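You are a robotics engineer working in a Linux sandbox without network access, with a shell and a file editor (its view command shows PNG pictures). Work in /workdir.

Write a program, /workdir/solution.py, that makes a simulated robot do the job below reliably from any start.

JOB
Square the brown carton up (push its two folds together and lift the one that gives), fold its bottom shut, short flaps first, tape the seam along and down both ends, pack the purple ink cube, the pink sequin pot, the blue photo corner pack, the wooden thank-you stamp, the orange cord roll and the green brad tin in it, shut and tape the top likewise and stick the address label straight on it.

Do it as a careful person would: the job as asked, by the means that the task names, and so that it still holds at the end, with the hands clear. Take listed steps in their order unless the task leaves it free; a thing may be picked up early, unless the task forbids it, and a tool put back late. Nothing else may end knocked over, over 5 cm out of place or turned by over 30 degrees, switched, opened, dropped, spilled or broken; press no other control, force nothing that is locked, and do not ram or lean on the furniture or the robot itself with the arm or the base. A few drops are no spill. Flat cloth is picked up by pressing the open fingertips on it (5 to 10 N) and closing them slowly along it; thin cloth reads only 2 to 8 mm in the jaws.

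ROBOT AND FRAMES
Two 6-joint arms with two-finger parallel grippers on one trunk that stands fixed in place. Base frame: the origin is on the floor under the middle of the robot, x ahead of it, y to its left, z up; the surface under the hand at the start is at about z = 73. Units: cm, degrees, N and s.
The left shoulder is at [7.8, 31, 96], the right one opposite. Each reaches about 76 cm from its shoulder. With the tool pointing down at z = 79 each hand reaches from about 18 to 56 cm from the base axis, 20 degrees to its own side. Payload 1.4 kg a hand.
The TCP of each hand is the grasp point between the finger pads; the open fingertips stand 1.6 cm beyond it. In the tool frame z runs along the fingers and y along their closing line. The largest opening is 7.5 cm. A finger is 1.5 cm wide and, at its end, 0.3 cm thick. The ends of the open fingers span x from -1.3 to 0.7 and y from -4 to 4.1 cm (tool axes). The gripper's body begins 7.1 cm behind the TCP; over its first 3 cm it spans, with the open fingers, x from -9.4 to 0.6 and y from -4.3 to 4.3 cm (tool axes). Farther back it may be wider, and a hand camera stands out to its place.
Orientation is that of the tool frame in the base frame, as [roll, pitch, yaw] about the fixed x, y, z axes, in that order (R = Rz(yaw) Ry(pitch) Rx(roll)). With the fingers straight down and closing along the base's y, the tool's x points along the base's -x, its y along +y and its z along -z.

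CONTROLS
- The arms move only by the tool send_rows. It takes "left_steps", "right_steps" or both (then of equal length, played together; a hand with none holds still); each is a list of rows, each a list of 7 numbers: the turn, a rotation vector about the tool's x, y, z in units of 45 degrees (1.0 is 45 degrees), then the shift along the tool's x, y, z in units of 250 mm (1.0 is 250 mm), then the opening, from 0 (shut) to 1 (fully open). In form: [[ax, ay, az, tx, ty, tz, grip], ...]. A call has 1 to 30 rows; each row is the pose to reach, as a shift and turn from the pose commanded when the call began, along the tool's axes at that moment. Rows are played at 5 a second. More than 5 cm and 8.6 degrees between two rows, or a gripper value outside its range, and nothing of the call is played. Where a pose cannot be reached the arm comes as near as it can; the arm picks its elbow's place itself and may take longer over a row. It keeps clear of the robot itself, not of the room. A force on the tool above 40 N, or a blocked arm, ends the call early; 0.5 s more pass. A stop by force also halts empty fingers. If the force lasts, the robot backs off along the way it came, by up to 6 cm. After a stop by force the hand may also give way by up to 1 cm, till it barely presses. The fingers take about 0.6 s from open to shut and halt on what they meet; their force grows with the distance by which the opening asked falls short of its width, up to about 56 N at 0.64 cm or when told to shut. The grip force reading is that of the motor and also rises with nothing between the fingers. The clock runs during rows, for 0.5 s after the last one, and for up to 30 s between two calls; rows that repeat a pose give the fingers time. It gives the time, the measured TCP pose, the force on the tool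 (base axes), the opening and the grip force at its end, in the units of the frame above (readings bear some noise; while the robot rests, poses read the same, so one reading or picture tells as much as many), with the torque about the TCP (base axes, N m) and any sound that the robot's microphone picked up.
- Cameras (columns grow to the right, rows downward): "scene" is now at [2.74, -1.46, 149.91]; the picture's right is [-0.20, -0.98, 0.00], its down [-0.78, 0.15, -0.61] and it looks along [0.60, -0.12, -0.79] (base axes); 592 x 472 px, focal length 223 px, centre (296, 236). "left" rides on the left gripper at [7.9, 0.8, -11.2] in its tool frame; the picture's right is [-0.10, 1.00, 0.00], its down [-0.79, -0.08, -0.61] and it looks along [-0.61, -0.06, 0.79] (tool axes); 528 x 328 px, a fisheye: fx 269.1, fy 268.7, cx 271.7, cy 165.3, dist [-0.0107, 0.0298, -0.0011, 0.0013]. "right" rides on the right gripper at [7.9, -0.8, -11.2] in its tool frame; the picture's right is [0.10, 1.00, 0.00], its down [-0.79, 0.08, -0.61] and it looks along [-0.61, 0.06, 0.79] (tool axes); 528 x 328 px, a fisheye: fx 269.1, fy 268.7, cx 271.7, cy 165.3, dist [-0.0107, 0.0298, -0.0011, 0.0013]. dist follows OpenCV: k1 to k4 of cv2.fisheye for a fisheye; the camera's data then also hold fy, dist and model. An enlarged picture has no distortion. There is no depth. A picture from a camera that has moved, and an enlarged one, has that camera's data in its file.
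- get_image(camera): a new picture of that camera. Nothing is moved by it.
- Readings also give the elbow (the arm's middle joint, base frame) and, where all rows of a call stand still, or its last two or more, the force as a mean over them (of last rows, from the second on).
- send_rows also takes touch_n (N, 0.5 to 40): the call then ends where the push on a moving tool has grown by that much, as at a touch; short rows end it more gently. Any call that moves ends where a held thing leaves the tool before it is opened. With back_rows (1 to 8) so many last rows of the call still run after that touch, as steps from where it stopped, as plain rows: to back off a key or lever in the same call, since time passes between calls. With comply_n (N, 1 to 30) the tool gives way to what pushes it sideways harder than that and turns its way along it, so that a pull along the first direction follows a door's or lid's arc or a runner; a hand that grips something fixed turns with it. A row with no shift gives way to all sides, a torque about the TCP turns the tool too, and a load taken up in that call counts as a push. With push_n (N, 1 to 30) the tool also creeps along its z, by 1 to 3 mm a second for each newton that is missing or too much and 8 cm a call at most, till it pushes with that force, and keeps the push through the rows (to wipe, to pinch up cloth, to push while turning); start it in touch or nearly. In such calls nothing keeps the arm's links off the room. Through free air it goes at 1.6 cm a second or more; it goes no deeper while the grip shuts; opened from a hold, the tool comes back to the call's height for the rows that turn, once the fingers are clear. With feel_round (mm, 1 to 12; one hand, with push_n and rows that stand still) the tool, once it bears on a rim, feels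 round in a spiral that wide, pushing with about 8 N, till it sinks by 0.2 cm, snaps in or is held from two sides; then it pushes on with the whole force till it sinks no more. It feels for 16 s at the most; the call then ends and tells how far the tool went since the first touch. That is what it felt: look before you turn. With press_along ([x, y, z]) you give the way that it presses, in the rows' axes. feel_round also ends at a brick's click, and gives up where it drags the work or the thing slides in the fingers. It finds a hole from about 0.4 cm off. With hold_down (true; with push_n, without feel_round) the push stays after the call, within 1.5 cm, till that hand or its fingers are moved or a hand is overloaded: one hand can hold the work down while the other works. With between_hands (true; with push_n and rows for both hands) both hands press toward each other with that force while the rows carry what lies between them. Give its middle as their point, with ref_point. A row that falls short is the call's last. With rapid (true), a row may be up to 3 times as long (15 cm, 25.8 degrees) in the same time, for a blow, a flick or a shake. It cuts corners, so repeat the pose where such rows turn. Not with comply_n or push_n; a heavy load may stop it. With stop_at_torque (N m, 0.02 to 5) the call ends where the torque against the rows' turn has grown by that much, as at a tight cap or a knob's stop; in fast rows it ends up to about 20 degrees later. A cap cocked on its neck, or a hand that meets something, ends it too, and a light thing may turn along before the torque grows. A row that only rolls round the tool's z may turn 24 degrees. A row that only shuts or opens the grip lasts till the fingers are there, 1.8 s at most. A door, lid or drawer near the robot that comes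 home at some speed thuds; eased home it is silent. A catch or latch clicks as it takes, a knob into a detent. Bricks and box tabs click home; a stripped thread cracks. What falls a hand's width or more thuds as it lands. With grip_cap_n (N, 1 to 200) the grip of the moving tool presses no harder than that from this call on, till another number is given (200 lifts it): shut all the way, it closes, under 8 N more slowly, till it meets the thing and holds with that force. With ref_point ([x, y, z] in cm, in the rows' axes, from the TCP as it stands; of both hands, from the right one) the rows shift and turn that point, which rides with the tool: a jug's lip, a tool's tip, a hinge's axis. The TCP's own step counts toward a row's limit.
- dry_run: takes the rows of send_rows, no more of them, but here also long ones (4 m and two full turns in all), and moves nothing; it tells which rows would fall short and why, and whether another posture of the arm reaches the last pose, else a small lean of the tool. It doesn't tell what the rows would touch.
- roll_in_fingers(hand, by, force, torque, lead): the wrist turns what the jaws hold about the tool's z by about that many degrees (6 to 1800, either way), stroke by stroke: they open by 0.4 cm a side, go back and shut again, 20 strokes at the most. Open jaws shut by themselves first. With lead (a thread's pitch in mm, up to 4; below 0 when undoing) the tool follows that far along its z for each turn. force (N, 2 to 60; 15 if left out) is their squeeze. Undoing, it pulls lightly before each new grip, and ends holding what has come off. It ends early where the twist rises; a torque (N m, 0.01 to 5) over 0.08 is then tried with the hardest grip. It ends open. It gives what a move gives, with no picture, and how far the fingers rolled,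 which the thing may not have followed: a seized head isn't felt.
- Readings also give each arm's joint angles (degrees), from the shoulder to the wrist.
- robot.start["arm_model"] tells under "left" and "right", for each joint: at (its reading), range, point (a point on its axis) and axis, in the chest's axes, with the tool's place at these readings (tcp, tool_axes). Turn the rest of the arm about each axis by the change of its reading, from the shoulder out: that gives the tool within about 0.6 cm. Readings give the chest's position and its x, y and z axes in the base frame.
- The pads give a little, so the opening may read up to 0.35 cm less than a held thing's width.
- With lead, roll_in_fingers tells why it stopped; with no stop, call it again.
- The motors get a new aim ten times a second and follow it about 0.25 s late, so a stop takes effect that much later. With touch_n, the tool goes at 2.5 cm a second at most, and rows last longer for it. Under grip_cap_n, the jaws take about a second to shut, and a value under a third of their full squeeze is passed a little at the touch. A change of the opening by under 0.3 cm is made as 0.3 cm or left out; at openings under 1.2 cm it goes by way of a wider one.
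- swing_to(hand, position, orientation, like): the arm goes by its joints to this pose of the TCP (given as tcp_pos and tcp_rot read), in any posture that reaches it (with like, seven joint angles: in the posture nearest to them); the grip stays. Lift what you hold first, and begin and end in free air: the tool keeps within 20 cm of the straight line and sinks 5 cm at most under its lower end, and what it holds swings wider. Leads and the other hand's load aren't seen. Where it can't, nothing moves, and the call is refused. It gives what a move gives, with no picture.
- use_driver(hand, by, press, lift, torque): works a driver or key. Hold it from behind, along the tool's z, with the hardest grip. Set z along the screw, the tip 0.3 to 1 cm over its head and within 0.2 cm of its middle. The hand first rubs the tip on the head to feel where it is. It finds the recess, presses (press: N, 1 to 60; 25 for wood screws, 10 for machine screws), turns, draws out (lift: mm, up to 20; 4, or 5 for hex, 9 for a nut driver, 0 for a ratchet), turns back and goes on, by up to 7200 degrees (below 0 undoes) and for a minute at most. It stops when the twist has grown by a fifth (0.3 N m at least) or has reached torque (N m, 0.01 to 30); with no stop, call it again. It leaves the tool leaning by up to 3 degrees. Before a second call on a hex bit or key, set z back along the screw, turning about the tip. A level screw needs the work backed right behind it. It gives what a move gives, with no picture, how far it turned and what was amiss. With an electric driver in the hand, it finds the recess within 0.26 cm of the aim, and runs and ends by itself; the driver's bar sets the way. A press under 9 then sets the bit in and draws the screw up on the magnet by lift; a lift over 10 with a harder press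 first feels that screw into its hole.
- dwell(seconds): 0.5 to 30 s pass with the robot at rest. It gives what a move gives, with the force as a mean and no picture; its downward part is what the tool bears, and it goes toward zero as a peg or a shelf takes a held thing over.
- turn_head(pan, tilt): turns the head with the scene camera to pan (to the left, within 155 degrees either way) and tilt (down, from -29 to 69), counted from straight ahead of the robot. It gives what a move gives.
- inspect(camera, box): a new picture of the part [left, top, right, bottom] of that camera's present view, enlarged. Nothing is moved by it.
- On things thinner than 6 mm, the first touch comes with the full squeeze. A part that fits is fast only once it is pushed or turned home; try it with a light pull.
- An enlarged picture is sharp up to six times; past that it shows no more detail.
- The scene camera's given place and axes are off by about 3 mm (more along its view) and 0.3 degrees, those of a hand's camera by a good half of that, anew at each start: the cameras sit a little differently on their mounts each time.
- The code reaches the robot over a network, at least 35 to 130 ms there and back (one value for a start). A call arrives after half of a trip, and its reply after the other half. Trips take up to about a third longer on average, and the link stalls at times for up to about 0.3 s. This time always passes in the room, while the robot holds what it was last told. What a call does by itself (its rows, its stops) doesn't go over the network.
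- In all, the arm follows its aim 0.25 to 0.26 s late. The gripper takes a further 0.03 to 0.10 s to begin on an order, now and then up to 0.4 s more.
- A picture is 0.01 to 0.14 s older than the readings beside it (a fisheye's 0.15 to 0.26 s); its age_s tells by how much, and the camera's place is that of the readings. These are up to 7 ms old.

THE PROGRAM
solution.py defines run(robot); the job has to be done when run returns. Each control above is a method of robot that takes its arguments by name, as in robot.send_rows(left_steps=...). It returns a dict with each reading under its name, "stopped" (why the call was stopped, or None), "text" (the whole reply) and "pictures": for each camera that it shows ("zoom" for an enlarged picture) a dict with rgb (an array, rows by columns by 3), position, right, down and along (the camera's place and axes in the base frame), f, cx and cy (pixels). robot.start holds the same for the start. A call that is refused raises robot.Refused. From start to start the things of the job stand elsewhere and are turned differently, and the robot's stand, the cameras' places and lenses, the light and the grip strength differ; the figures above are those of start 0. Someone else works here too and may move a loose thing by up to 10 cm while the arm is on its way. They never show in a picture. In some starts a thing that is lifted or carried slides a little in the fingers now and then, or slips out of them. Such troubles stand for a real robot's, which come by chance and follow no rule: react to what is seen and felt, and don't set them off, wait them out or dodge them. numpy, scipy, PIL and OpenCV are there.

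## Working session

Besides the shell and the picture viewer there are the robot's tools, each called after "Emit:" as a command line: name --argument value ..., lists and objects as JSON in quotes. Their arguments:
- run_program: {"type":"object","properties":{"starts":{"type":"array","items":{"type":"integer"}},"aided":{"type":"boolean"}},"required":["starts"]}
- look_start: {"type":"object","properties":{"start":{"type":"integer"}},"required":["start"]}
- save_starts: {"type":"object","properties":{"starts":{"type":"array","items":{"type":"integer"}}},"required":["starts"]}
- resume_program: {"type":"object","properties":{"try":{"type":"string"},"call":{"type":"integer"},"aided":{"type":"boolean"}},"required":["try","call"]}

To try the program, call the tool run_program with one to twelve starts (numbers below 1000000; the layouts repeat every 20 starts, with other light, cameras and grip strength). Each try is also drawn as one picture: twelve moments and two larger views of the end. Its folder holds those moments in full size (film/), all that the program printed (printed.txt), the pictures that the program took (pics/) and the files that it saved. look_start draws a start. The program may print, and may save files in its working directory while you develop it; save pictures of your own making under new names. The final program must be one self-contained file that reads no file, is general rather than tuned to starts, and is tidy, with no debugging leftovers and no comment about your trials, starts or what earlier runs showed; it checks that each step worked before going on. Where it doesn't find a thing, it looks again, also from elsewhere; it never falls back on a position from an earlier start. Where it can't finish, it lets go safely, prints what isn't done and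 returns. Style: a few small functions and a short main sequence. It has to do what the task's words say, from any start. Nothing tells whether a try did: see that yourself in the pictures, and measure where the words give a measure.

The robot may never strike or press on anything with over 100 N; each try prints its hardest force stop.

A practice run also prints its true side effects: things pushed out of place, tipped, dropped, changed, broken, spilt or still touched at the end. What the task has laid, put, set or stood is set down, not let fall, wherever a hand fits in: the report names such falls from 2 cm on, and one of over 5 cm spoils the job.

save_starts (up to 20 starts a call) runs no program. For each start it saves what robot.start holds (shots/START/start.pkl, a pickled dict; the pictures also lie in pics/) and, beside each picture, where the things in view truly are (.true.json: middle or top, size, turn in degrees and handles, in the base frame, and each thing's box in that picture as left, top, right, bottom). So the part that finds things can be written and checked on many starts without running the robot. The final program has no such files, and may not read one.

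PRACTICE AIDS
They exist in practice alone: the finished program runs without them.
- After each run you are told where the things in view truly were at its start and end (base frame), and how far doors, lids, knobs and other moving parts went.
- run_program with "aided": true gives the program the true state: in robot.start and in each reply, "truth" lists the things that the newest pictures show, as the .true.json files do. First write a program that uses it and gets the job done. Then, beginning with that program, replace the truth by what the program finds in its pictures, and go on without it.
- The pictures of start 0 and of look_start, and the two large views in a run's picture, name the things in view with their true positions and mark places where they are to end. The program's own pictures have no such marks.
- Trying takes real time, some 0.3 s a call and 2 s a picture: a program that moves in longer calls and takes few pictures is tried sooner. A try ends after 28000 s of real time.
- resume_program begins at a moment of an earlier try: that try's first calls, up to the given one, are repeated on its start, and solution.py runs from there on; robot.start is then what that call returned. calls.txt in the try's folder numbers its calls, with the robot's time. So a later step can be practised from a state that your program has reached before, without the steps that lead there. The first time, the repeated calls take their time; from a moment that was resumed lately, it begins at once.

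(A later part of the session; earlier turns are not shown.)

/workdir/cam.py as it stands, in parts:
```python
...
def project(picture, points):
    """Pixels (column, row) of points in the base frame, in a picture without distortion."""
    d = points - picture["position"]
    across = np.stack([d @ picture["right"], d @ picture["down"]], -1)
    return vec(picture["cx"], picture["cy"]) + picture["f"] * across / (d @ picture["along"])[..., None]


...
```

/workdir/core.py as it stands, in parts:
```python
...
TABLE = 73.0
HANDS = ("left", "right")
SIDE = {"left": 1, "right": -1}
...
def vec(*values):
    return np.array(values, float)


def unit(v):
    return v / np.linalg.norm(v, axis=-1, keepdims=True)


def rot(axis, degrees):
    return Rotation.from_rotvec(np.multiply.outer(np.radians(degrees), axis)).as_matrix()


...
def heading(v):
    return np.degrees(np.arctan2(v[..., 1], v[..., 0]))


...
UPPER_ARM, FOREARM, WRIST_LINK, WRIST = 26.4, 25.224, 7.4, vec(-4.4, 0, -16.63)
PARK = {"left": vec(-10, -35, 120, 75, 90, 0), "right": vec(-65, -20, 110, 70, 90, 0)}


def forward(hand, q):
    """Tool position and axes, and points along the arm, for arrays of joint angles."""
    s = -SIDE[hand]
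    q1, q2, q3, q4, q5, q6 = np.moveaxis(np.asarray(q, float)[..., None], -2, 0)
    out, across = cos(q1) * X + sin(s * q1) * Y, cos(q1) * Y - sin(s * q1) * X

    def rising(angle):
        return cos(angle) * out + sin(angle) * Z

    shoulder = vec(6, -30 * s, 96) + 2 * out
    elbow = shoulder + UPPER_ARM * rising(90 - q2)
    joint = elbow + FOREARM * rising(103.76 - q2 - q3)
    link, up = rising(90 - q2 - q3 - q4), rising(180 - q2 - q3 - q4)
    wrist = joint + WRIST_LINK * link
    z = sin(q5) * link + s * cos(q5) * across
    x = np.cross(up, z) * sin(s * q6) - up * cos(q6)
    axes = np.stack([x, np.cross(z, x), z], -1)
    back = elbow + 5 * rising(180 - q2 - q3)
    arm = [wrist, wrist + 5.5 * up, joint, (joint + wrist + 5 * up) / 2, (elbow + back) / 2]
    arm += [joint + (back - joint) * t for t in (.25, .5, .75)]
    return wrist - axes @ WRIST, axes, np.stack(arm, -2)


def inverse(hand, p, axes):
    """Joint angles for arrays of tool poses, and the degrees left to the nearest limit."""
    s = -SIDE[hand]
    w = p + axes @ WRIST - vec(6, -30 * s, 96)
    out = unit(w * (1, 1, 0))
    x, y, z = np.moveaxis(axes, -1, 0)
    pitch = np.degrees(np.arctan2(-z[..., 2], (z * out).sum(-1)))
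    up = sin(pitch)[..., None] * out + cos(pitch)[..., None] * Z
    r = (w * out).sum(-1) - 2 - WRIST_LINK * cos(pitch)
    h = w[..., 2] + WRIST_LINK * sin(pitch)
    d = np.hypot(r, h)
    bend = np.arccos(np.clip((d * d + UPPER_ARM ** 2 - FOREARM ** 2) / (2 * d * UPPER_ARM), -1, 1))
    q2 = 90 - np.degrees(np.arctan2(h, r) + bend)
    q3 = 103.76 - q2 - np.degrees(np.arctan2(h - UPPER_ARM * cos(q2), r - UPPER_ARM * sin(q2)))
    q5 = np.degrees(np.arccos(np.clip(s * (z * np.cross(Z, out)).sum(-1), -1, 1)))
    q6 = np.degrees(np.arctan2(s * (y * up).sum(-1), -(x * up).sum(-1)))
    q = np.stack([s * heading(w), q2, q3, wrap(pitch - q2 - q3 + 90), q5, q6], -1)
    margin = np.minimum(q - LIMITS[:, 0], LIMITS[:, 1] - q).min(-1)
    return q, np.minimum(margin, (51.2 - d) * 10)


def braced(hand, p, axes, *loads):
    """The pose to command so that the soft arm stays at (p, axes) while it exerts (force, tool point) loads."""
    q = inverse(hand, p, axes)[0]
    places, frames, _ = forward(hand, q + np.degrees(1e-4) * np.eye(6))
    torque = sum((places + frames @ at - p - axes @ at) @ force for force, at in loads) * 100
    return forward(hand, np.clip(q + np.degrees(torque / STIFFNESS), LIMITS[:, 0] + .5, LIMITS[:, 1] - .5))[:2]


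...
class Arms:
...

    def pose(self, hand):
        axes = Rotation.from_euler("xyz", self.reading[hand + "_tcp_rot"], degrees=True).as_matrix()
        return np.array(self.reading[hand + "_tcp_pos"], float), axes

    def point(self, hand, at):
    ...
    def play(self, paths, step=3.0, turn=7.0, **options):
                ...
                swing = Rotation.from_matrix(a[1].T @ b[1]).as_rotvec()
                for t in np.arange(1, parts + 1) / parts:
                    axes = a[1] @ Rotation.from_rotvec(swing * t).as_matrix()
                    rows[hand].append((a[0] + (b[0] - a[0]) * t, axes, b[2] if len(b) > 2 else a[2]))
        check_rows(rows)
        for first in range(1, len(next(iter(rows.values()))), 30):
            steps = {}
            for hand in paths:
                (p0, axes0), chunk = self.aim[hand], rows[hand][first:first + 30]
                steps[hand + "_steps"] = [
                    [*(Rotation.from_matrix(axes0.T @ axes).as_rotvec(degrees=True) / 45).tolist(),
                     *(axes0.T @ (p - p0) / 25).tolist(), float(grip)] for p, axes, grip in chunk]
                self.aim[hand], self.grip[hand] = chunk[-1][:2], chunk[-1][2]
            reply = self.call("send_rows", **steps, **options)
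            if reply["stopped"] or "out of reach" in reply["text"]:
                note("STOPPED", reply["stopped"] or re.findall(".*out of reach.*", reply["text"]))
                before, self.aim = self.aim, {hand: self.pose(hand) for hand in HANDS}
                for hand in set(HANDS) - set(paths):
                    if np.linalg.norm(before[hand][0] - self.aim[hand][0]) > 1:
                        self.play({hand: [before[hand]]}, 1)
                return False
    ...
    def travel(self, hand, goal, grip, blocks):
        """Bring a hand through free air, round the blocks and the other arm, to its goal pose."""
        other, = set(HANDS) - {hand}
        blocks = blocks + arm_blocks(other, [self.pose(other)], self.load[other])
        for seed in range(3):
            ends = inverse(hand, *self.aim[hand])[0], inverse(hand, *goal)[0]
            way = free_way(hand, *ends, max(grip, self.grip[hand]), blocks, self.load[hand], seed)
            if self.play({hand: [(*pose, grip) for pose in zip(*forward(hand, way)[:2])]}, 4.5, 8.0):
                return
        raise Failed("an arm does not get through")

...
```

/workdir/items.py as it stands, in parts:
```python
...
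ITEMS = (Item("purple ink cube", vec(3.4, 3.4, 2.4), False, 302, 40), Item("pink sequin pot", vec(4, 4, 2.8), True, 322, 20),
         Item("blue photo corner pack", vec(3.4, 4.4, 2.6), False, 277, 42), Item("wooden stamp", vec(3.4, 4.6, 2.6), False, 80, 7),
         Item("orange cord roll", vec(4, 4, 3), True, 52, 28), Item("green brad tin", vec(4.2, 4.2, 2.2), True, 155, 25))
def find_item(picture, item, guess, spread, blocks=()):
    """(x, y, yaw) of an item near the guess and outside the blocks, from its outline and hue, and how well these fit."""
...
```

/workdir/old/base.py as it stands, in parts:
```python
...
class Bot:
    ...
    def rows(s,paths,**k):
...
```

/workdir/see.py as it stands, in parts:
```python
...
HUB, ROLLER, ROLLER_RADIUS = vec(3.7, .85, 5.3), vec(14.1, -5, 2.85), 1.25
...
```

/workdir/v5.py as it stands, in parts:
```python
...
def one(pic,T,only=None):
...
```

View /tmp/m.png

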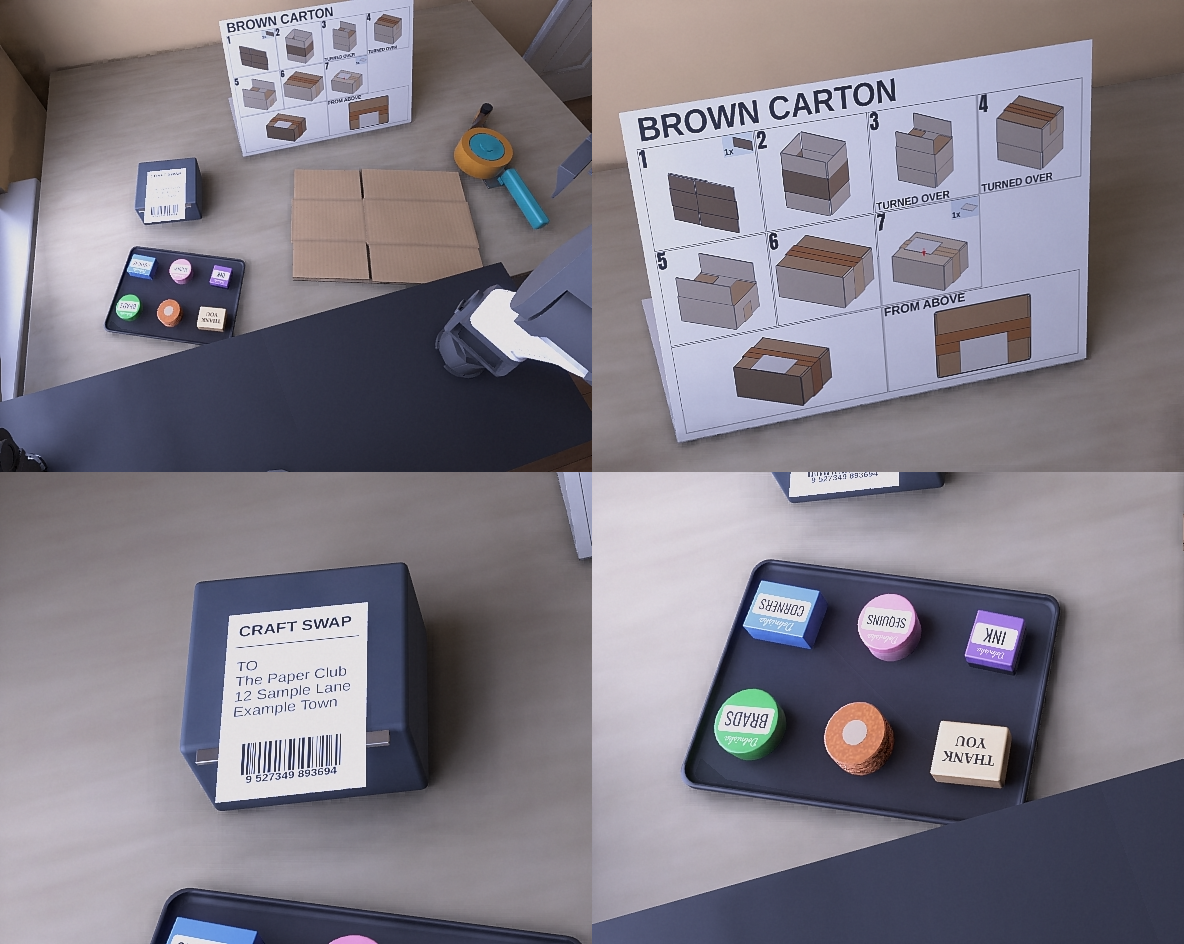

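```bash
cd /workdir; cat > k1.py <<'E'
import pickle,sys,time
import core
core.note=lambda *a:None; core.LAST={}
from items import *
import see,items; see.note=core.note
from scipy.sparse import lil_matrix
np.set_printoptions(precision=2,suppress=True,linewidth=170)
def proj(pic,pts):
    d=pts-pic['position']; a=np.stack([d@pic['right'],d@pic['down']],-1); z=d@pic['along']
    if 'dist' not in pic: return vec(pic['cx'],pic['cy'])+pic['f']*a/z[...,None]
    r=np.linalg.norm(a,axis=-1); t=np.arctan2(r,z); k=pic['dist']
    return vec(pic['cx'],pic['cy'])+a/r[...,None]*(t*(1+k[0]*t**2+k[1]*t**4+k[2]*t**6+k[3]*t**8))[...,None]*(pic['f'],pic['fy'])
def ortho(pic,img,c,axes,nx,ny,step=.15):
    g=c+np.stack(np.meshgrid(np.arange(-nx,nx+1),np.arange(-ny,ny+1),[0]),-1)[:,:,0]*step@axes.T
    return cv2.remap(img,np.float32(proj(pic,g)),None,cv2.INTER_LINEAR,borderMode=cv2.BORDER_CONSTANT)
def prep(pic): return cv2.GaussianBlur(np.sqrt(pic['rgb'].astype(np.float32)),(0,0),.7)
def marks(d):
    room=d['room']; H=[h[0] for h in d['heads']]; out=[]
    cm,ch,ca,_=room['card']; yaw=heading(ca@Y)-90; A=rot(Z,yaw)@rot(Y,CARDLEAN)@np.column_stack([Y,Z,X])
    foot=cm-rot(Z,yaw)@vec(5,0,0); foot[2]=TABLE
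    regions=[(H[1],foot+A@vec(0,14,0),A,(19,12),24,2.0),(H[2],room['label'][0],room['label'][1],(5.7,3.8),8,.15)]
    (x,y,yw),_=room['flat']; regions.append((H[4],vec(x,y,TABLE+1),rot(Z,yw),(13.5,19.5),10,.5))
    o,g=room['gun']; regions.append((H[0],o+g@HUB,g,(.5,.5),0,.3))
    for it in ITEMS:
        (x,y,yw),f=find_item(H[3],it,room['tray'][0],12); regions.append((H[3],vec(x,y,TABLE+.4+it.size[2]),np.eye(3),(0,0),0,.15))
    for pic,c,A,half,n,sig in regions:
        img=prep(pic); pts=[c]
        if n:
            nx,ny=int(half[0]/.15),int(half[1]/.15)
            P=cv2.goodFeaturesToTrack(ortho(pic,img,c,A,nx,ny)[...,1].copy(),n,.02,17,blockSize=9)[:,0]
            pts=c+np.column_stack([(P-(nx,ny))*.15,0*P[:,0]])@A.T
        for p in pts:
            k=14 if n else 30 if half[0] else 13
            out.append(dict(p=p,A=A,sig=sig,ray=unit(p-pic['position']),t=ortho(pic,img,p,A,k,k),eye=pic['position']))
    return out
def match(pic,img,m,reach):
    k=len(m['t'])//2; px=proj(pic,m['p']); v=unit(m['p']-pic['position'])
    if not(0<px[0]<528 and 0<px[1]<328) or abs(v@m['A'][:,2])<.35 or v@pic['along']<.3: return None
    r=int(reach*np.linalg.norm(m['p']-pic['position'])/.15)
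    s=cv2.matchTemplate(ortho(pic,img,m['p'],m['A'],k+r,k+r),m['t'],cv2.TM_CCOEFF_NORMED)
    _,best,_,(i,j)=cv2.minMaxLoc(s)
    if best<.7 or min(i,j)==0 or max(i,j)==2*r: return None
    di=(s[j,i+1]-s[j,i-1])/(2*(2*best-s[j,i+1]-s[j,i-1])); dj=(s[j+1,i]-s[j-1,i])/(2*(2*best-s[j+1,i]-s[j-1,i]))
    return proj(pic,m['p']+m['A']@vec(i+di-r,j+dj-r,0)*.15),best
def moved(pic,x,about):
    R=Rotation.from_rotvec(x[3:],degrees=True).as_matrix()
    return dict(pic,position=about+x[:3]+R@(pic['position']-about),**{k:R@pic[k] for k in('right','down','along')})
CARDLEAN=15
if __name__=='__main__':
  for s in sys.argv[1:]:
    d=pickle.load(open(f'runs/098_start{s}/calib.pkl','rb')); M=marks(d); V=d['views']; X6=np.zeros((len(V),6)); dep=np.zeros(len(M))
    P0=np.array([m['p'] for m in M]); RAY=np.array([m['ray'] for m in M]); SIG=np.array([m['sig'] for m in M]); imgs=[prep(v['pic']) for v in V]
    for reach in(.2,.06,.03):
        obs=[]
        for j,m in enumerate(M): m['p']=P0[j]+RAY[j]*dep[j]
        for i,v in enumerate(V):
            pic=moved(v['pic'],X6[i],v['pose'][0])
            o=[(j,*r[0]) for j,m in enumerate(M) if (r:=match(pic,imgs[i],m,reach))]
            obs.append(np.array(o).reshape(-1,3))
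        def res(x,parts=False):
            x6=x[:6*len(V)].reshape(-1,6); dd=x[6*len(V):]; P=P0+RAY*dd[:,None]
            r=[(proj(moved(v['pic'],x6[i],v['pose'][0]),P[obs[i][:,0].astype(int)])-obs[i][:,1:]) for i,v in enumerate(V)]
            if parts: return r
            r=np.concatenate(r); n=np.linalg.norm(r,axis=1,keepdims=True)+1e-9; c=reach*40
            return np.r_[(r/n*c*np.sqrt(np.log1p((n/c)**2))).ravel(),(x6/(2,2,2,6,6,6)).ravel(),dd/SIG]
        N=sum(map(len,obs)); S=lil_matrix((2*N+6*len(V)+len(M),6*len(V)+len(M))); k=0
        for i,o in enumerate(obs):
            for j in o[:,0].astype(int): S[k:k+2,6*i:6*i+6]=1; S[k:k+2,6*len(V)+j]=1; k+=2
        for i in range(S.shape[1]): S[k+i,i]=1
        sol=optimize.least_squares(res,np.r_[X6.ravel(),dep],jac_sparsity=S,max_nfev=40,x_scale='jac')
        X6=sol.x[:6*len(V)].reshape(-1,6); dep=sol.x[6*len(V):]
    r=res(sol.x,True); J=sol.jac.toarray(); sd=np.sqrt(np.diag(np.linalg.inv(J.T@J)))[:6*len(V)].reshape(-1,6)
    print('start',s,'depths',dep.round(1))
    out=[]
    for i,v in enumerate(V):
        n=np.linalg.norm(r[i],axis=1); p,R=v['pose']; Rt=Rotation.from_rotvec(X6[i,3:],degrees=True).as_matrix()@R
        q=inverse(v['hand'],p,R)[0]; dq=inverse(v['hand'],p+X6[i,:3],Rt)[0]-q
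        good=(n<2.5).sum()>=7 and sd[i,:3].max()<.45
        out.append(dict(hand=v['hand'],q=q,x=X6[i],sd=sd[i],good=good,obs=obs[i][n<2.5],dq=dq))
        if good and len(sys.argv)<3: print(v['hand'][0],(n<2.5).sum(),len(n),q.round(),'dp',X6[i,:3].round(1),'dr',X6[i,3:].round(1),'dq',dq.round(1),sd[i,:3].max().round(2))
    pickle.dump((out,P0+RAY*dep[:,None]),open(f'/tmp/k{s}.pkl','wb'))
E
time python3 k1.py 17
```

```text
start 17 depths [ 2.4 -0.1  2.8  0.1  3.   4.2  3.1  3.4 -0.4  3.3  3.1  3.2  3.9 -1.6 -1.   4.8  1.9 -1.6 -0.9 -1.6 -1.   2.3  2.1  2.7 -0.1 -0.1 -0.1 -0.  -0.1 -0.2 -0.1 -0.1 -0.1
 -0.2 -0.2  0.  -0.   0.2  0.3 -0.2  0.   0.   0.   0.1  0.1  0.1  0. ]
l 7 7 [ 62.  35.  82.  70. 113. -99.] dp [1.3 1.  0.3] dr [ 5.6 -0.1 -1. ] dq [-1.3  3.2 -4.1  5.   3.1 -2. ] 0.35
l 11 11 [ 58.  34.  84.  71. 127. -72.] dp [1.1 0.4 0.5] dr [ 5.5  0.6 -1.2] dq [-1.   3.2 -4.2  4.6  2.8 -2.1] 0.26
l 20 21 [ 66.  24. 120.  39. 151. -25.] dp [1.5 0.7 0.7] dr [ 5.6  0.4 -0.5] dq [-2.5  0.9 -0.6 -0.6  2.2 -6.4] 0.16
l 16 18 [  52.   48.   45.   80.  102. -100.] dp [ 0.7  1.1 -0.3] dr [ 5.5  1.3 -0.8] dq [ -0.8   6.3 -10.6   9.    2.2  -1.9] 0.16
l 13 13 [ 56.  63.  54.  52. 142. -87.] dp [ 1.2  0.7 -0.2] dr [ 5.8  1.4 -0.3] dq [-1.2  4.1 -6.8  5.8  1.8 -3.1] 0.08
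l 7 8 [ 43.  36.  92.  50. 119.   9.] dp [0.7 1.1 0.5] dr [ 4.6  2.4 -1. ] dq [-1.   3.  -4.8  5.6  1.8 -2.3] 0.15
l 26 28 [ 56.  31.  84.  56. 126. -64.] dp [1.1 1.  0.1] dr [ 5.7  1.1 -0.4] dq [-1.4  2.9 -3.6  4.4  2.  -2.6] 0.12
l 12 15 [ 26.  21.  87.  49.  84. -70.] dp [ 0.2  0.8 -0.6] dr [ 4.   3.3 -0.6] dq [-0.4  4.1 -5.5  6.3  1.6 -1.7] 0.13
l 24 26 [ 53.  13. 102.  53. 100. -36.] dp [ 1.   1.6 -0.1] dr [ 5.2  1.2 -0.5] dq [-1.8  2.7 -2.7  4.4  1.8 -2.8] 0.12
l 8 10 [ 15.  10. 116.  51.  73.  68.] dp [ 0.2  0.6 -0.2] dr [ 2.8  4.  -1.2] dq [-0.3  4.2 -5.   5.8  1.7 -1.5] 0.22
l 20 21 [52. 40. 66. 52. 86. 92.] dp [ 0.8  1.6 -1.3] dr [ 5.5  1.  -0.2] dq [-1.2  3.5 -5.1  6.7  2.  -2.1] 0.14
l 25 25 [ 45.  13. 102.  42.  89. 102.] dp [ 0.3  1.3 -1.3] dr [ 5.   1.6 -0.5] dq [-0.9  2.7 -2.6  4.6  1.8 -2.2] 0.13
l 16 16 [ 47.  23. 128.   3. 109. -85.] dp [ 0.9  1.2 -0.6] dr [ 4.9  2.2 -0.3] dq [-2.   2.4 -3.5  5.1  0.7 -2.9] 0.06
l 12 12 [ 11.  22. 117.  50.  28. 105.] dp [ 0.6 -0.1 -0.5] dr [ 2.9  3.1 -1.1] dq [ 0.3  3.2 -4.9  5.9  2.4 -0.7] 0.14
l 10 10 [  2.  20. 102.  40.  59. 108.] dp [ 0.2  0.  -1.1] dr [ 1.9  4.2 -0.3] dq [ 0.4  3.5 -4.4  5.4  1.7 -0.4] 0.34
r 14 16 [ 59.  36.  88.  45. 144. -99.] dp [ 0.9 -0.9 -0.5] dr [-4.9  2.1  0.6] dq [-1.6  1.1 -0.8  1.7  0.4 -3.9] 0.32
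r 7 7 [ 53.  30.  99.  65. 130. -86.] dp [ 0.6 -0.8  0.4] dr [-4.   1.6  0.8] dq [-1.1  1.4 -1.6  3.   1.7 -2. ] 0.39
r 9 11 [ -5.  16. 111.  49.  54.  18.] dp [-0.2 -0.   0.4] dr [0.5 3.4 0.8] dq [-0.   2.4 -3.5  5.2 -0.2 -1. ] 0.3
r 11 12 [ 34.  38.  99.  77. 123. -18.] dp [ 0.8 -0.6  1.1] dr [-2.2  2.9  0.1] dq [-1.3  2.2 -4.   4.9  1.1 -1.2] 0.2
r 11 12 [-11.  34. 105.  75.  41.  37.] dp [0.9 0.  0.9] dr [1.  2.7 0.4] dq [ 0.3  2.7 -5.   5.6 -0.4 -0.5] 0.34
r 14 14 [ 19.  22. 111.  28.  98.  94.] dp [-0.3 -0.5 -0.6] dr [-1.8  3.6  0.9] dq [-0.5  2.3 -3.1  4.6  0.1 -1.5] 0.14
r 14 15 [  1.  16. 123.  19.  88.  73.] dp [-0.3  0.4 -0.4] dr [-0.1  3.8  0.9] dq [ 0.5  2.3 -3.2  4.7 -0.1 -0.4] 0.11
r 13 13 [-23.  31.  97.  68.  62.  37.] dp [0.5 0.6 0.8] dr [2.2 2.9 0.9] dq [ 1.   3.1 -5.1  5.7 -0.9 -0.2] 0.14
r 8 9 [-22.  30. 116.  13.  47. 104.] dp [ 0.6  0.5 -0.3] dr [1.6 3.5 0.5] dq [ 1.   2.3 -4.1  5.2 -0.1  0.7] 0.14
r 23 23 [ 40.  20. 126.  43. 143. -49.] dp [ 0.7 -0.8  0.4] dr [-2.8  3.   0.4] dq [-2.   1.  -1.5  1.5  0.7 -3.9] 0.14
r 12 14 [  -7.   15.   98.   74.   68. -106.] dp [-0.3 -0.3 -0.2] dr [1.4 2.7 0.3] dq [-1.2  2.5 -2.4  3.5 -0.8 -1.8] 0.25
r 15 16 [ 12.  21.  93.  79.  95. -18.] dp [ 0.1 -0.4  0.8] dr [-0.4  3.5  0.5] dq [-0.7  2.7 -4.3  4.9  0.1 -1.2] 0.14
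r 10 10 [ 22.  14. 120.  34.  39. 102.] dp [ 0.7 -0.7 -0.3] dr [-1.9  3.   0.2] dq [-1.6  2.9 -4.1  6.8  0.4 -2.9] 0.31
r 16 17 [ 46.  16. 123.  32. 121. 108.] dp [ 0.2 -1.2 -0.7] dr [-4.   2.6  0.6] dq [-1.5  2.4 -1.9  2.9  0.7 -2.6] 0.22
r 8 8 [ 18.  18. 127.  24.  55.  45.] dp [ 0.2 -0.7  0. ] dr [-1.6  3.5  0.4] dq [-1.1  2.5 -3.9  6.4  0.2 -1.9] 0.13
r 10 12 [ 12.  39. 117. -20.  29. 108.] dp [ 1.  -0.4 -0.6] dr [-1.4  3.7  0.4] dq [-0.8  1.9 -5.3  9.6 -0.3 -2.7] 0.11
r 11 12 [  66.   25.  107.   57.  133. -109.] dp [ 1.3 -1.1  0.1] dr [-4.5  1.6  0.2] dq [-2.7  1.1 -1.6  2.6  1.1 -3.8] 0.15
r 10 10 [ -3.  10. 129.  34.  82. -59.] dp [-0.1 -0.6  0.4] dr [0.8 4.6 1.7] dq [-1.4  3.2 -5.   6.9 -0.8 -3.1] 0.16
real	0m9.019s
user	0m9.160s
sys	0m0.144s
```

```bash
cd /workdir; sed -i 's/^CARDLEAN=15/CARDLEAN=20/' k1.py; python3 k1.py 1 3 5 17 | cut -c1-160 | grep start; cat > k2.py <<'E'
from k1 import *
def tau(hand,q):
    # gravity torque shape per joint (hand 0.9 kg at -11 behind TCP, wrist, forearm)
    def U(q):
        p,R,a=forward(hand,q); return 9*(p+R@vec(-4,0,-11))[2]+6*a[0,2]+7*a[2,2]+14*a[4,2]
    return np.array([(U(q)-U(q+np.degrees(1e-4)*e))/1e-4/100 for e in np.eye(6)])
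def models(name,hand,q,p,R,x,t):
    out=rot(Z,-SIDE[hand]*q[0])
    if name=='offs': return forward(hand,q+x[:6])[:2]
    if name=='offs+flex': return forward(hand,q+x[:6]+np.r_[0,x[6:11]]*t)[:2]
    if name=='offs+sign': return forward(hand,q+x[:6]+np.r_[0,x[6:11]]*np.tanh(t/.1))[:2]
    if name=='offs+gain': return forward(hand,q+x[:6]+x[6:12]*(q-(20,30,90,50,90,0))/60)[:2]
    if name=='rot@pt': 
        E=Rotation.from_rotvec(out@x[:3],degrees=True).as_matrix(); c=p+R@x[3:6]*3
        return c+E@(p-c)+out@x[6:9]/3,E@R
    if name=='offs+tool':
        p,R=forward(hand,q+x[:6])[:2]; return p+R@x[6:9]/3,R@Rotation.from_rotvec(x[9:12],degrees=True).as_matrix()
    if name=='all':
        p,R=forward(hand,q+x[:6]+np.r_[0,x[12:17]]*t)[:2]; return p+R@x[6:9]/3,R@Rotation.from_rotvec(x[9:12],degrees=True).as_matrix()
N={'offs':6,'offs+flex':11,'offs+sign':11,'offs+gain':12,'rot@pt':9,'offs+tool':12,'all':17}
if __name__=='__main__':
 for s in (1,3,5,17):
  out,P=pickle.load(open(f'/tmp/k{s}.pkl','rb')); d=pickle.load(open(f'runs/098_start{s}/calib.pkl','rb'))
  T=d['heads'][0][2]; bias=np.mean([P[-6+i][:2]-T[[k for k in T if it.name.split()[0] in k][0]]['centre'][:2] for i,it in enumerate(ITEMS)],0)
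  print('start',s,'head bias',bias)
  for hand in HANDS:
    V=[(o,v,tau(hand,o['q'])) for o,v in zip(out,d['views']) if o['good'] and o['hand']==hand]
    print(' ',hand,len(V),'raw rms pos',np.sqrt(np.mean([(o['x'][:3]-(*bias,0))**2 for o,_,_ in V],0)),'rot',np.sqrt(np.mean([o['x'][3:]**2 for o,_,_ in V],0)))
    for name,n in N.items():
        def res(x,raw=False):
            r=[]
            for o,v,t in V:
                p,R=v['pose']; pm,Rm=models(name,hand,o['q'],p,R,x[3:],t)
                e=np.r_[pm+np.r_[bias,0]+x[:3]*.1-p-o['x'][:3],Rotation.from_matrix(Rm@R.T).as_rotvec(degrees=True)-o['x'][3:]]
                r.append(e if raw else e/np.hypot(o['sd'],.05))
            return np.array(r) if raw else np.r_[np.ravel(r),x[:3],x[3:]/5]
        sol=optimize.least_squares(res,np.zeros(n+3),loss='soft_l1'); e=res(sol.x,True)
        print(f'    {name:10s} pos {np.sqrt((e[:,:3]**2).sum(1).mean()):.2f} rot {np.sqrt((e[:,3:]**2).sum(1).mean()):.2f}',sol.x[3:].round(1) if name in('offs','offs+flex','offs+tool') else '')
E
python3 k2.py
```

```text
start 1 depths [ 0.7 -0.9  0.9  1.1 -0.8  2.  -1.1  1.2  1.3  1.2  1.3  2.4 -1.9  1.7 -1.8  2.2  2.3 -1.4  0.4 -1.4  0.9  0.5  0.6 -1.4  0.  -0.1 -0.  -0.  -0. 
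start 3 depths [ 0.9  1.1  1.3  2.2 -0.8 -0.6 -0.9  2.   1.6 -1.6 -1.7 -1.2  1.4  1.4 -1.7  1.5  1.4 -1.2  2.5  2.4 -1.2  0.6  0.8  2.  -0.1 -0.  -0.  -0.1 -0. 
start 5 depths [ 0.7  1.1  2.   1.  -0.8  1.3 -0.6  1.7 -0.8 -1.6 -1.6 -1.3 -1.5  1.3  2.5  2.6  0.6  0.5 -1.3 -1.3  1.3  0.6  1.5  1.4 -0.  -0.1 -0.1 -0.  -0.1
start 17 depths [ 0.8  1.1 -0.7  1.2  2.  -0.7 -0.8  1.3  1.4 -0.9  1.5  1.4  1.3  1.8  2.4 -1.8 -1.4  0.6 -1.3 -1.8  2.4  0.7  2.5  1.  -0.1 -0.1 -0.  -0.  -0.
start 1 head bias [-0.55 -0.07]
  left 19 raw rms pos [0.17 0.25 0.4 ] rot [1.29 0.57 0.69]
    offs       pos 0.23 rot 0.66 [-0.1 -0.   0.4  0.4  1.   0.6]
    offs+flex  pos 0.22 rot 0.56 [-0.1 -0.8 -0.1  0.2  0.9  0.6  0.   0.2  0.4  0.5 -4.2]
    offs+sign  pos 0.24 rot 0.57 
    offs+gain  pos 0.21 rot 0.58 
    rot@pt     pos 0.23 rot 0.74 
    offs+tool  pos 0.21 rot 0.41 [-0.1 -0.   0.1  0.8  0.9  0.3 -0.1 -0.   0.8 -0.2 -0.4 -0.3]
    all        pos 0.19 rot 0.37 
  right 16 raw rms pos [0.2  0.66 0.71] rot [2.37 1.61 2.22]
    offs       pos 0.92 rot 2.20 [ 0.8 -0.4  0.9 -1.3  2.1 -1.4]
    offs+flex  pos 0.89 rot 2.30 [ 0.8 -0.8  0.5 -1.3  2.2 -1.4  0.   0.1  0.4  0.9  4.1]
    offs+sign  pos 0.90 rot 2.28 
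    offs+gain  pos 0.92 rot 2.30 
    rot@pt     pos 0.88 rot 2.58 
    offs+tool  pos 0.88 rot 2.20 [ 0.8 -0.6  1.  -1.2  2.1 -0.7 -0.6 -0.2  0.1  0.1 -0.  -0.7]
    all        pos 0.88 rot 2.28 
start 3 head bias [-0.03 -0.23]
  left 19 raw rms pos [0.15 0.31 0.37] rot [1.62 1.64 1.37]
    offs       pos 0.21 rot 0.54 [0.4 0.  0.6 0.5 1.4 2. ]
    offs+flex  pos 0.20 rot 0.49 [ 0.4 -0.5  0.1  0.6  1.4  2.   0.   0.1  0.4 -0.1  2.4]
    offs+sign  pos 0.20 rot 0.54 
    offs+gain  pos 0.22 rot 0.48 
    rot@pt     pos 0.24 rot 1.42 
    offs+tool  pos 0.20 rot 0.55 [ 0.4 -0.1  0.7  0.5  1.3  1.  -0.2 -0.3  0.1 -0.  -0.  -1. ]
    all        pos 0.19 rot 0.48 
  right 19 raw rms pos [0.34 0.34 0.27] rot [1.39 1.08 0.88]
    offs       pos 0.43 rot 0.68 [-0.2  0.1  0.4  0.7  0.4 -1.2]
    offs+flex  pos 0.43 rot 0.62 [-0.2  0.1  0.8  0.7  0.4 -1.3 -0.  -0.1  0.8  0.2 -3. ]
    offs+sign  pos 0.43 rot 0.63 
    offs+gain  pos 0.44 rot 0.64 
    rot@pt     pos 0.40 rot 1.05 
    offs+tool  pos 0.20 rot 0.63 [-0.3 -0.5  0.9  1.   0.5 -0.6 -1.   0.6  0.5  0.  -0.2 -0.7]
    all        pos 0.18 rot 0.56 
start 5 head bias [0.78 0.54]
  left 17 raw rms pos [0.57 0.45 0.7 ] rot [4.17 2.72 5.11]
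    offs       pos 0.26 rot 0.86 [ 0.4  0.7 -0.2  2.8  1.6 -5.9]
    offs+flex  pos 0.24 rot 0.78 [ 0.3 -0.1  0.2  2.7  1.5 -6.   0.   0.   0.7  1.1 -2.4]
    offs+sign  pos 0.24 rot 0.81 
    offs+gain  pos 0.25 rot 0.80 
    rot@pt     pos 0.39 rot 3.68 
    offs+tool  pos 0.26 rot 0.82 [ 0.5  0.7 -0.3  3.1  1.6 -3.1 -0.   0.8 -0.   0.1 -0.4  2.8]
    all        pos 0.23 rot 0.80 
  right 16 raw rms pos [0.76 0.45 0.35] rot [1.8  2.39 2.35]
    offs       pos 0.27 rot 0.69 [-0.7 -0.5  0.7 -2.7 -0.8  2.1]
    offs+flex  pos 0.26 rot 0.55 [-0.7 -1.3  0.8 -2.5 -0.8  2.1  0.1 -0.   0.8 -0.2 11.2]
    offs+sign  pos 0.27 rot 0.62 
    offs+gain  pos 0.26 rot 0.59 
    rot@pt     pos 0.35 rot 1.63 
    offs+tool  pos 0.26 rot 0.66 [-0.7 -0.6  1.1 -3.2 -0.8  1.1  0.5  0.4 -0.6  0.1  0.2  1. ]
    all        pos 0.24 rot 0.56 
start 17 head bias [0.28 0.16]
  left 14 raw rms pos [0.68 0.86 0.69] rot [5.05 2.12 0.65]
    offs       pos 0.25 rot 0.51 [ 0.1  0.9 -0.6  4.6  2.  -0.8]
    offs+flex  pos 0.22 rot 0.46 [ 0.1  0.4 -0.8  4.4  2.  -0.9  0.   0.1  0.3  0.1  1.4]
    offs+sign  pos 0.23 rot 0.47 
    offs+gain  pos 0.25 rot 0.50 
    rot@pt     pos 0.33 rot 0.70 
    offs+tool  pos 0.24 rot 0.50 [ 0.1  1.  -0.8  4.7  2.  -0.5  0.1  0.5  0.2  0.1 -0.   0.4]
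    all        pos 0.23 rot 0.45 
  right 16 raw rms pos [0.52 0.75 0.57] rot [2.33 3.34 0.65]
    offs       pos 0.34 rot 0.72 [-0.1 -0.2  0.2  4.1 -0.1 -0.7]
    offs+flex  pos 0.34 rot 0.60 [-0.2 -0.2  0.2  4.1 -0.1 -0.8  0.  -0.   0.5 -0.3  1.8]
    offs+sign  pos 0.34 rot 0.58 
    offs+gain  pos 0.34 rot 0.60 
    rot@pt     pos 0.34 rot 0.85 
    offs+tool  pos 0.23 rot 0.72 [-0.1  0.2  0.5  3.5 -0.1 -0.4  0.8  0.  -0.9 -0.1 -0.1 -0.4]
    all        pos 0.22 rot 0.59 
```

```bash
cd /workdir; python3 - <<'E'
from k1 import *
for s in (1,3,5,17):
    out,P=pickle.load(open(f'/tmp/k{s}.pkl','rb')); d=pickle.load(open(f'runs/098_start{s}/calib.pkl','rb'))
    cm,ch,ca,_=d['room']['card']; yaw=heading(ca@Y)-90; foot=cm-rot(Z,yaw)@vec(5,0,0); foot[2]=TABLE
    L=(P[:24]-foot)@rot(Z,yaw); c=np.linalg.lstsq(np.c_[np.ones(24),L[:,1:]],L[:,0],rcond=None)[0]
    print(s,c,np.degrees(np.arctan(c[2])),L[:,1].min(),L[:,1].max(),L[:,2].min(),L[:,2].max())
E
cp core.py old/core_precal.py
python3 - <<'E'
s=open('/workdir/core.py').read()
s=s.replace('''PARK = {"left"''','''TRIM = {hand: np.zeros(9) for hand in HANDS}  # what each arm's readings lack: six joint angles and a shift
AS_READ = np.zeros(9)
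PARK = {"left"''')
s=s.replace('''def forward(hand, q):
    """Tool position and axes, and points along the arm, for arrays of joint angles."""
    s = -SIDE[hand]
    q1, q2, q3, q4, q5, q6 = np.moveaxis(np.asarray(q, float)[..., None], -2, 0)
''','''def forward(hand, q, trim=None):
    """Tool position and axes, and points along the arm, for arrays of joint angles."""
    s, trim = -SIDE[hand], TRIM[hand] if trim is None else trim
    q1, q2, q3, q4, q5, q6 = np.moveaxis((q + trim[:6])[..., None], -2, 0)
''')
s=s.replace("shoulder = vec(6, -30 * s, 96) + 2 * out","shoulder = vec(6, -30 * s, 96) + trim[6:] + 2 * out")
s=s.replace('''def inverse(hand, p, axes):
    """Joint angles for arrays of tool poses, and the degrees left to the nearest limit."""
    s = -SIDE[hand]
    w = p + axes @ WRIST - vec(6, -30 * s, 96)
''','''def inverse(hand, p, axes, trim=None):
    """Joint angles for arrays of tool poses, and the degrees left to the nearest limit."""
    s, trim = -SIDE[hand], TRIM[hand] if trim is None else trim
    w = p + axes @ WRIST - vec(6, -30 * s, 96) - trim[6:]
''')
s=s.replace("q5, q6], -1)\n    margin","q5, q6], -1) - trim[:6]\n    margin")
s=s.replace('''def braced(''','''def retrimmed(hand, pose, old, new):
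    """A tool pose that holds for the old trim, as it is for the new one."""
    q = inverse(hand, *pose[:2], old)[0]
    before, after = forward(hand, q, old), forward(hand, q, new)
    return pose[0] + after[0] - before[0], after[1] @ before[1].T @ pose[1]


def braced(''')
s=s.replace('''    def pose(self, hand):
        axes = Rotation.from_euler("xyz", self.reading[hand + "_tcp_rot"], degrees=True).as_matrix()
        return np.array(self.reading[hand + "_tcp_pos"], float), axes
''','''    def read_pose(self, hand):
        axes = Rotation.from_euler("xyz", self.reading[hand + "_tcp_rot"], degrees=True).as_matrix()
        return np.array(self.reading[hand + "_tcp_pos"], float), axes

    def pose(self, hand):
        return retrimmed(hand, self.read_pose(hand), AS_READ, TRIM[hand])
''')
s=s.replace('''                (p0, axes0), chunk = self.aim[hand], rows[hand][first:first + 30]
                steps[hand + "_steps"] = [
                    [*(Rotation.from_matrix(axes0.T @ axes).as_rotvec(degrees=True) / 45).tolist(),
                     *(axes0.T @ (p - p0) / 25).tolist(), float(grip)] for p, axes, grip in chunk]
''','''                chunk = rows[hand][first - 1:first + 30]
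                (p0, axes0, _), *told = [(*retrimmed(hand, row, TRIM[hand], AS_READ), row[2]) for row in chunk]
                steps[hand + "_steps"] = [
                    [*(Rotation.from_matrix(axes0.T @ axes).as_rotvec(degrees=True) / 45).tolist(),
                     *(axes0.T @ (p - p0) / 25).tolist(), float(grip)] for p, axes, grip in told]
''')
s=s.replace("4.5, 8.0)","4.3, 7.4)")
open('/workdir/core.py','w').write(s)
s=open('/workdir/cam.py').read()
s=s.replace('''    """Pixels (column, row) of points in the base frame, in a picture without distortion."""
    d = points - picture["position"]
    across = np.stack([d @ picture["right"], d @ picture["down"]], -1)
    return vec(picture["cx"], picture["cy"]) + picture["f"] * across / (d @ picture["along"])[..., None]
''','''    """Pixels (column, row) of points."""
    d = points - picture["position"]
    across, ahead = np.stack([d @ picture["right"], d @ picture["down"]], -1), (d @ picture["along"])[..., None]
    if "dist" not in picture:
        return vec(picture["cx"], picture["cy"]) + picture["f"] * across / ahead
    angle = np.arctan2(np.linalg.norm(across, axis=-1, keepdims=True), ahead)
    radius = angle * np.polyval([*picture["dist"][::-1], 1], angle ** 2)
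    return vec(picture["cx"], picture["cy"]) + unit(across) * radius * (picture["f"], picture["fy"])


def carried(picture, old, new):
    """The picture with its camera taken along from an old pose of the hand to a new one."""
    turn = new[1] @ old[1].T
    return dict(picture, position=new[0] + turn @ (picture["position"] - old[0]),
                **{axis: turn @ picture[axis] for axis in ("right", "down", "along")})
''')
open('/workdir/cam.py','w').write(s)
E
```

```text
1 [-2.55 -0.    0.58] 30.142773364826212 -18.139311668891917 17.987854697555075 4.031471699820044 22.908564447828407
3 [-2.36 -0.    0.58] 30.129977433698375 -18.235953020037233 17.820150551901612 3.51607594412188 21.67172134746319
5 [-2.25 -0.01  0.57] 29.585221351096177 -18.174732308213084 17.931171917447394 3.5046058301258256 21.658705638547033
17 [-2.38 -0.01  0.57] 29.873621750292706 -17.93116555049075 17.25373314561647 3.8775257897294177 22.80213822878242
```

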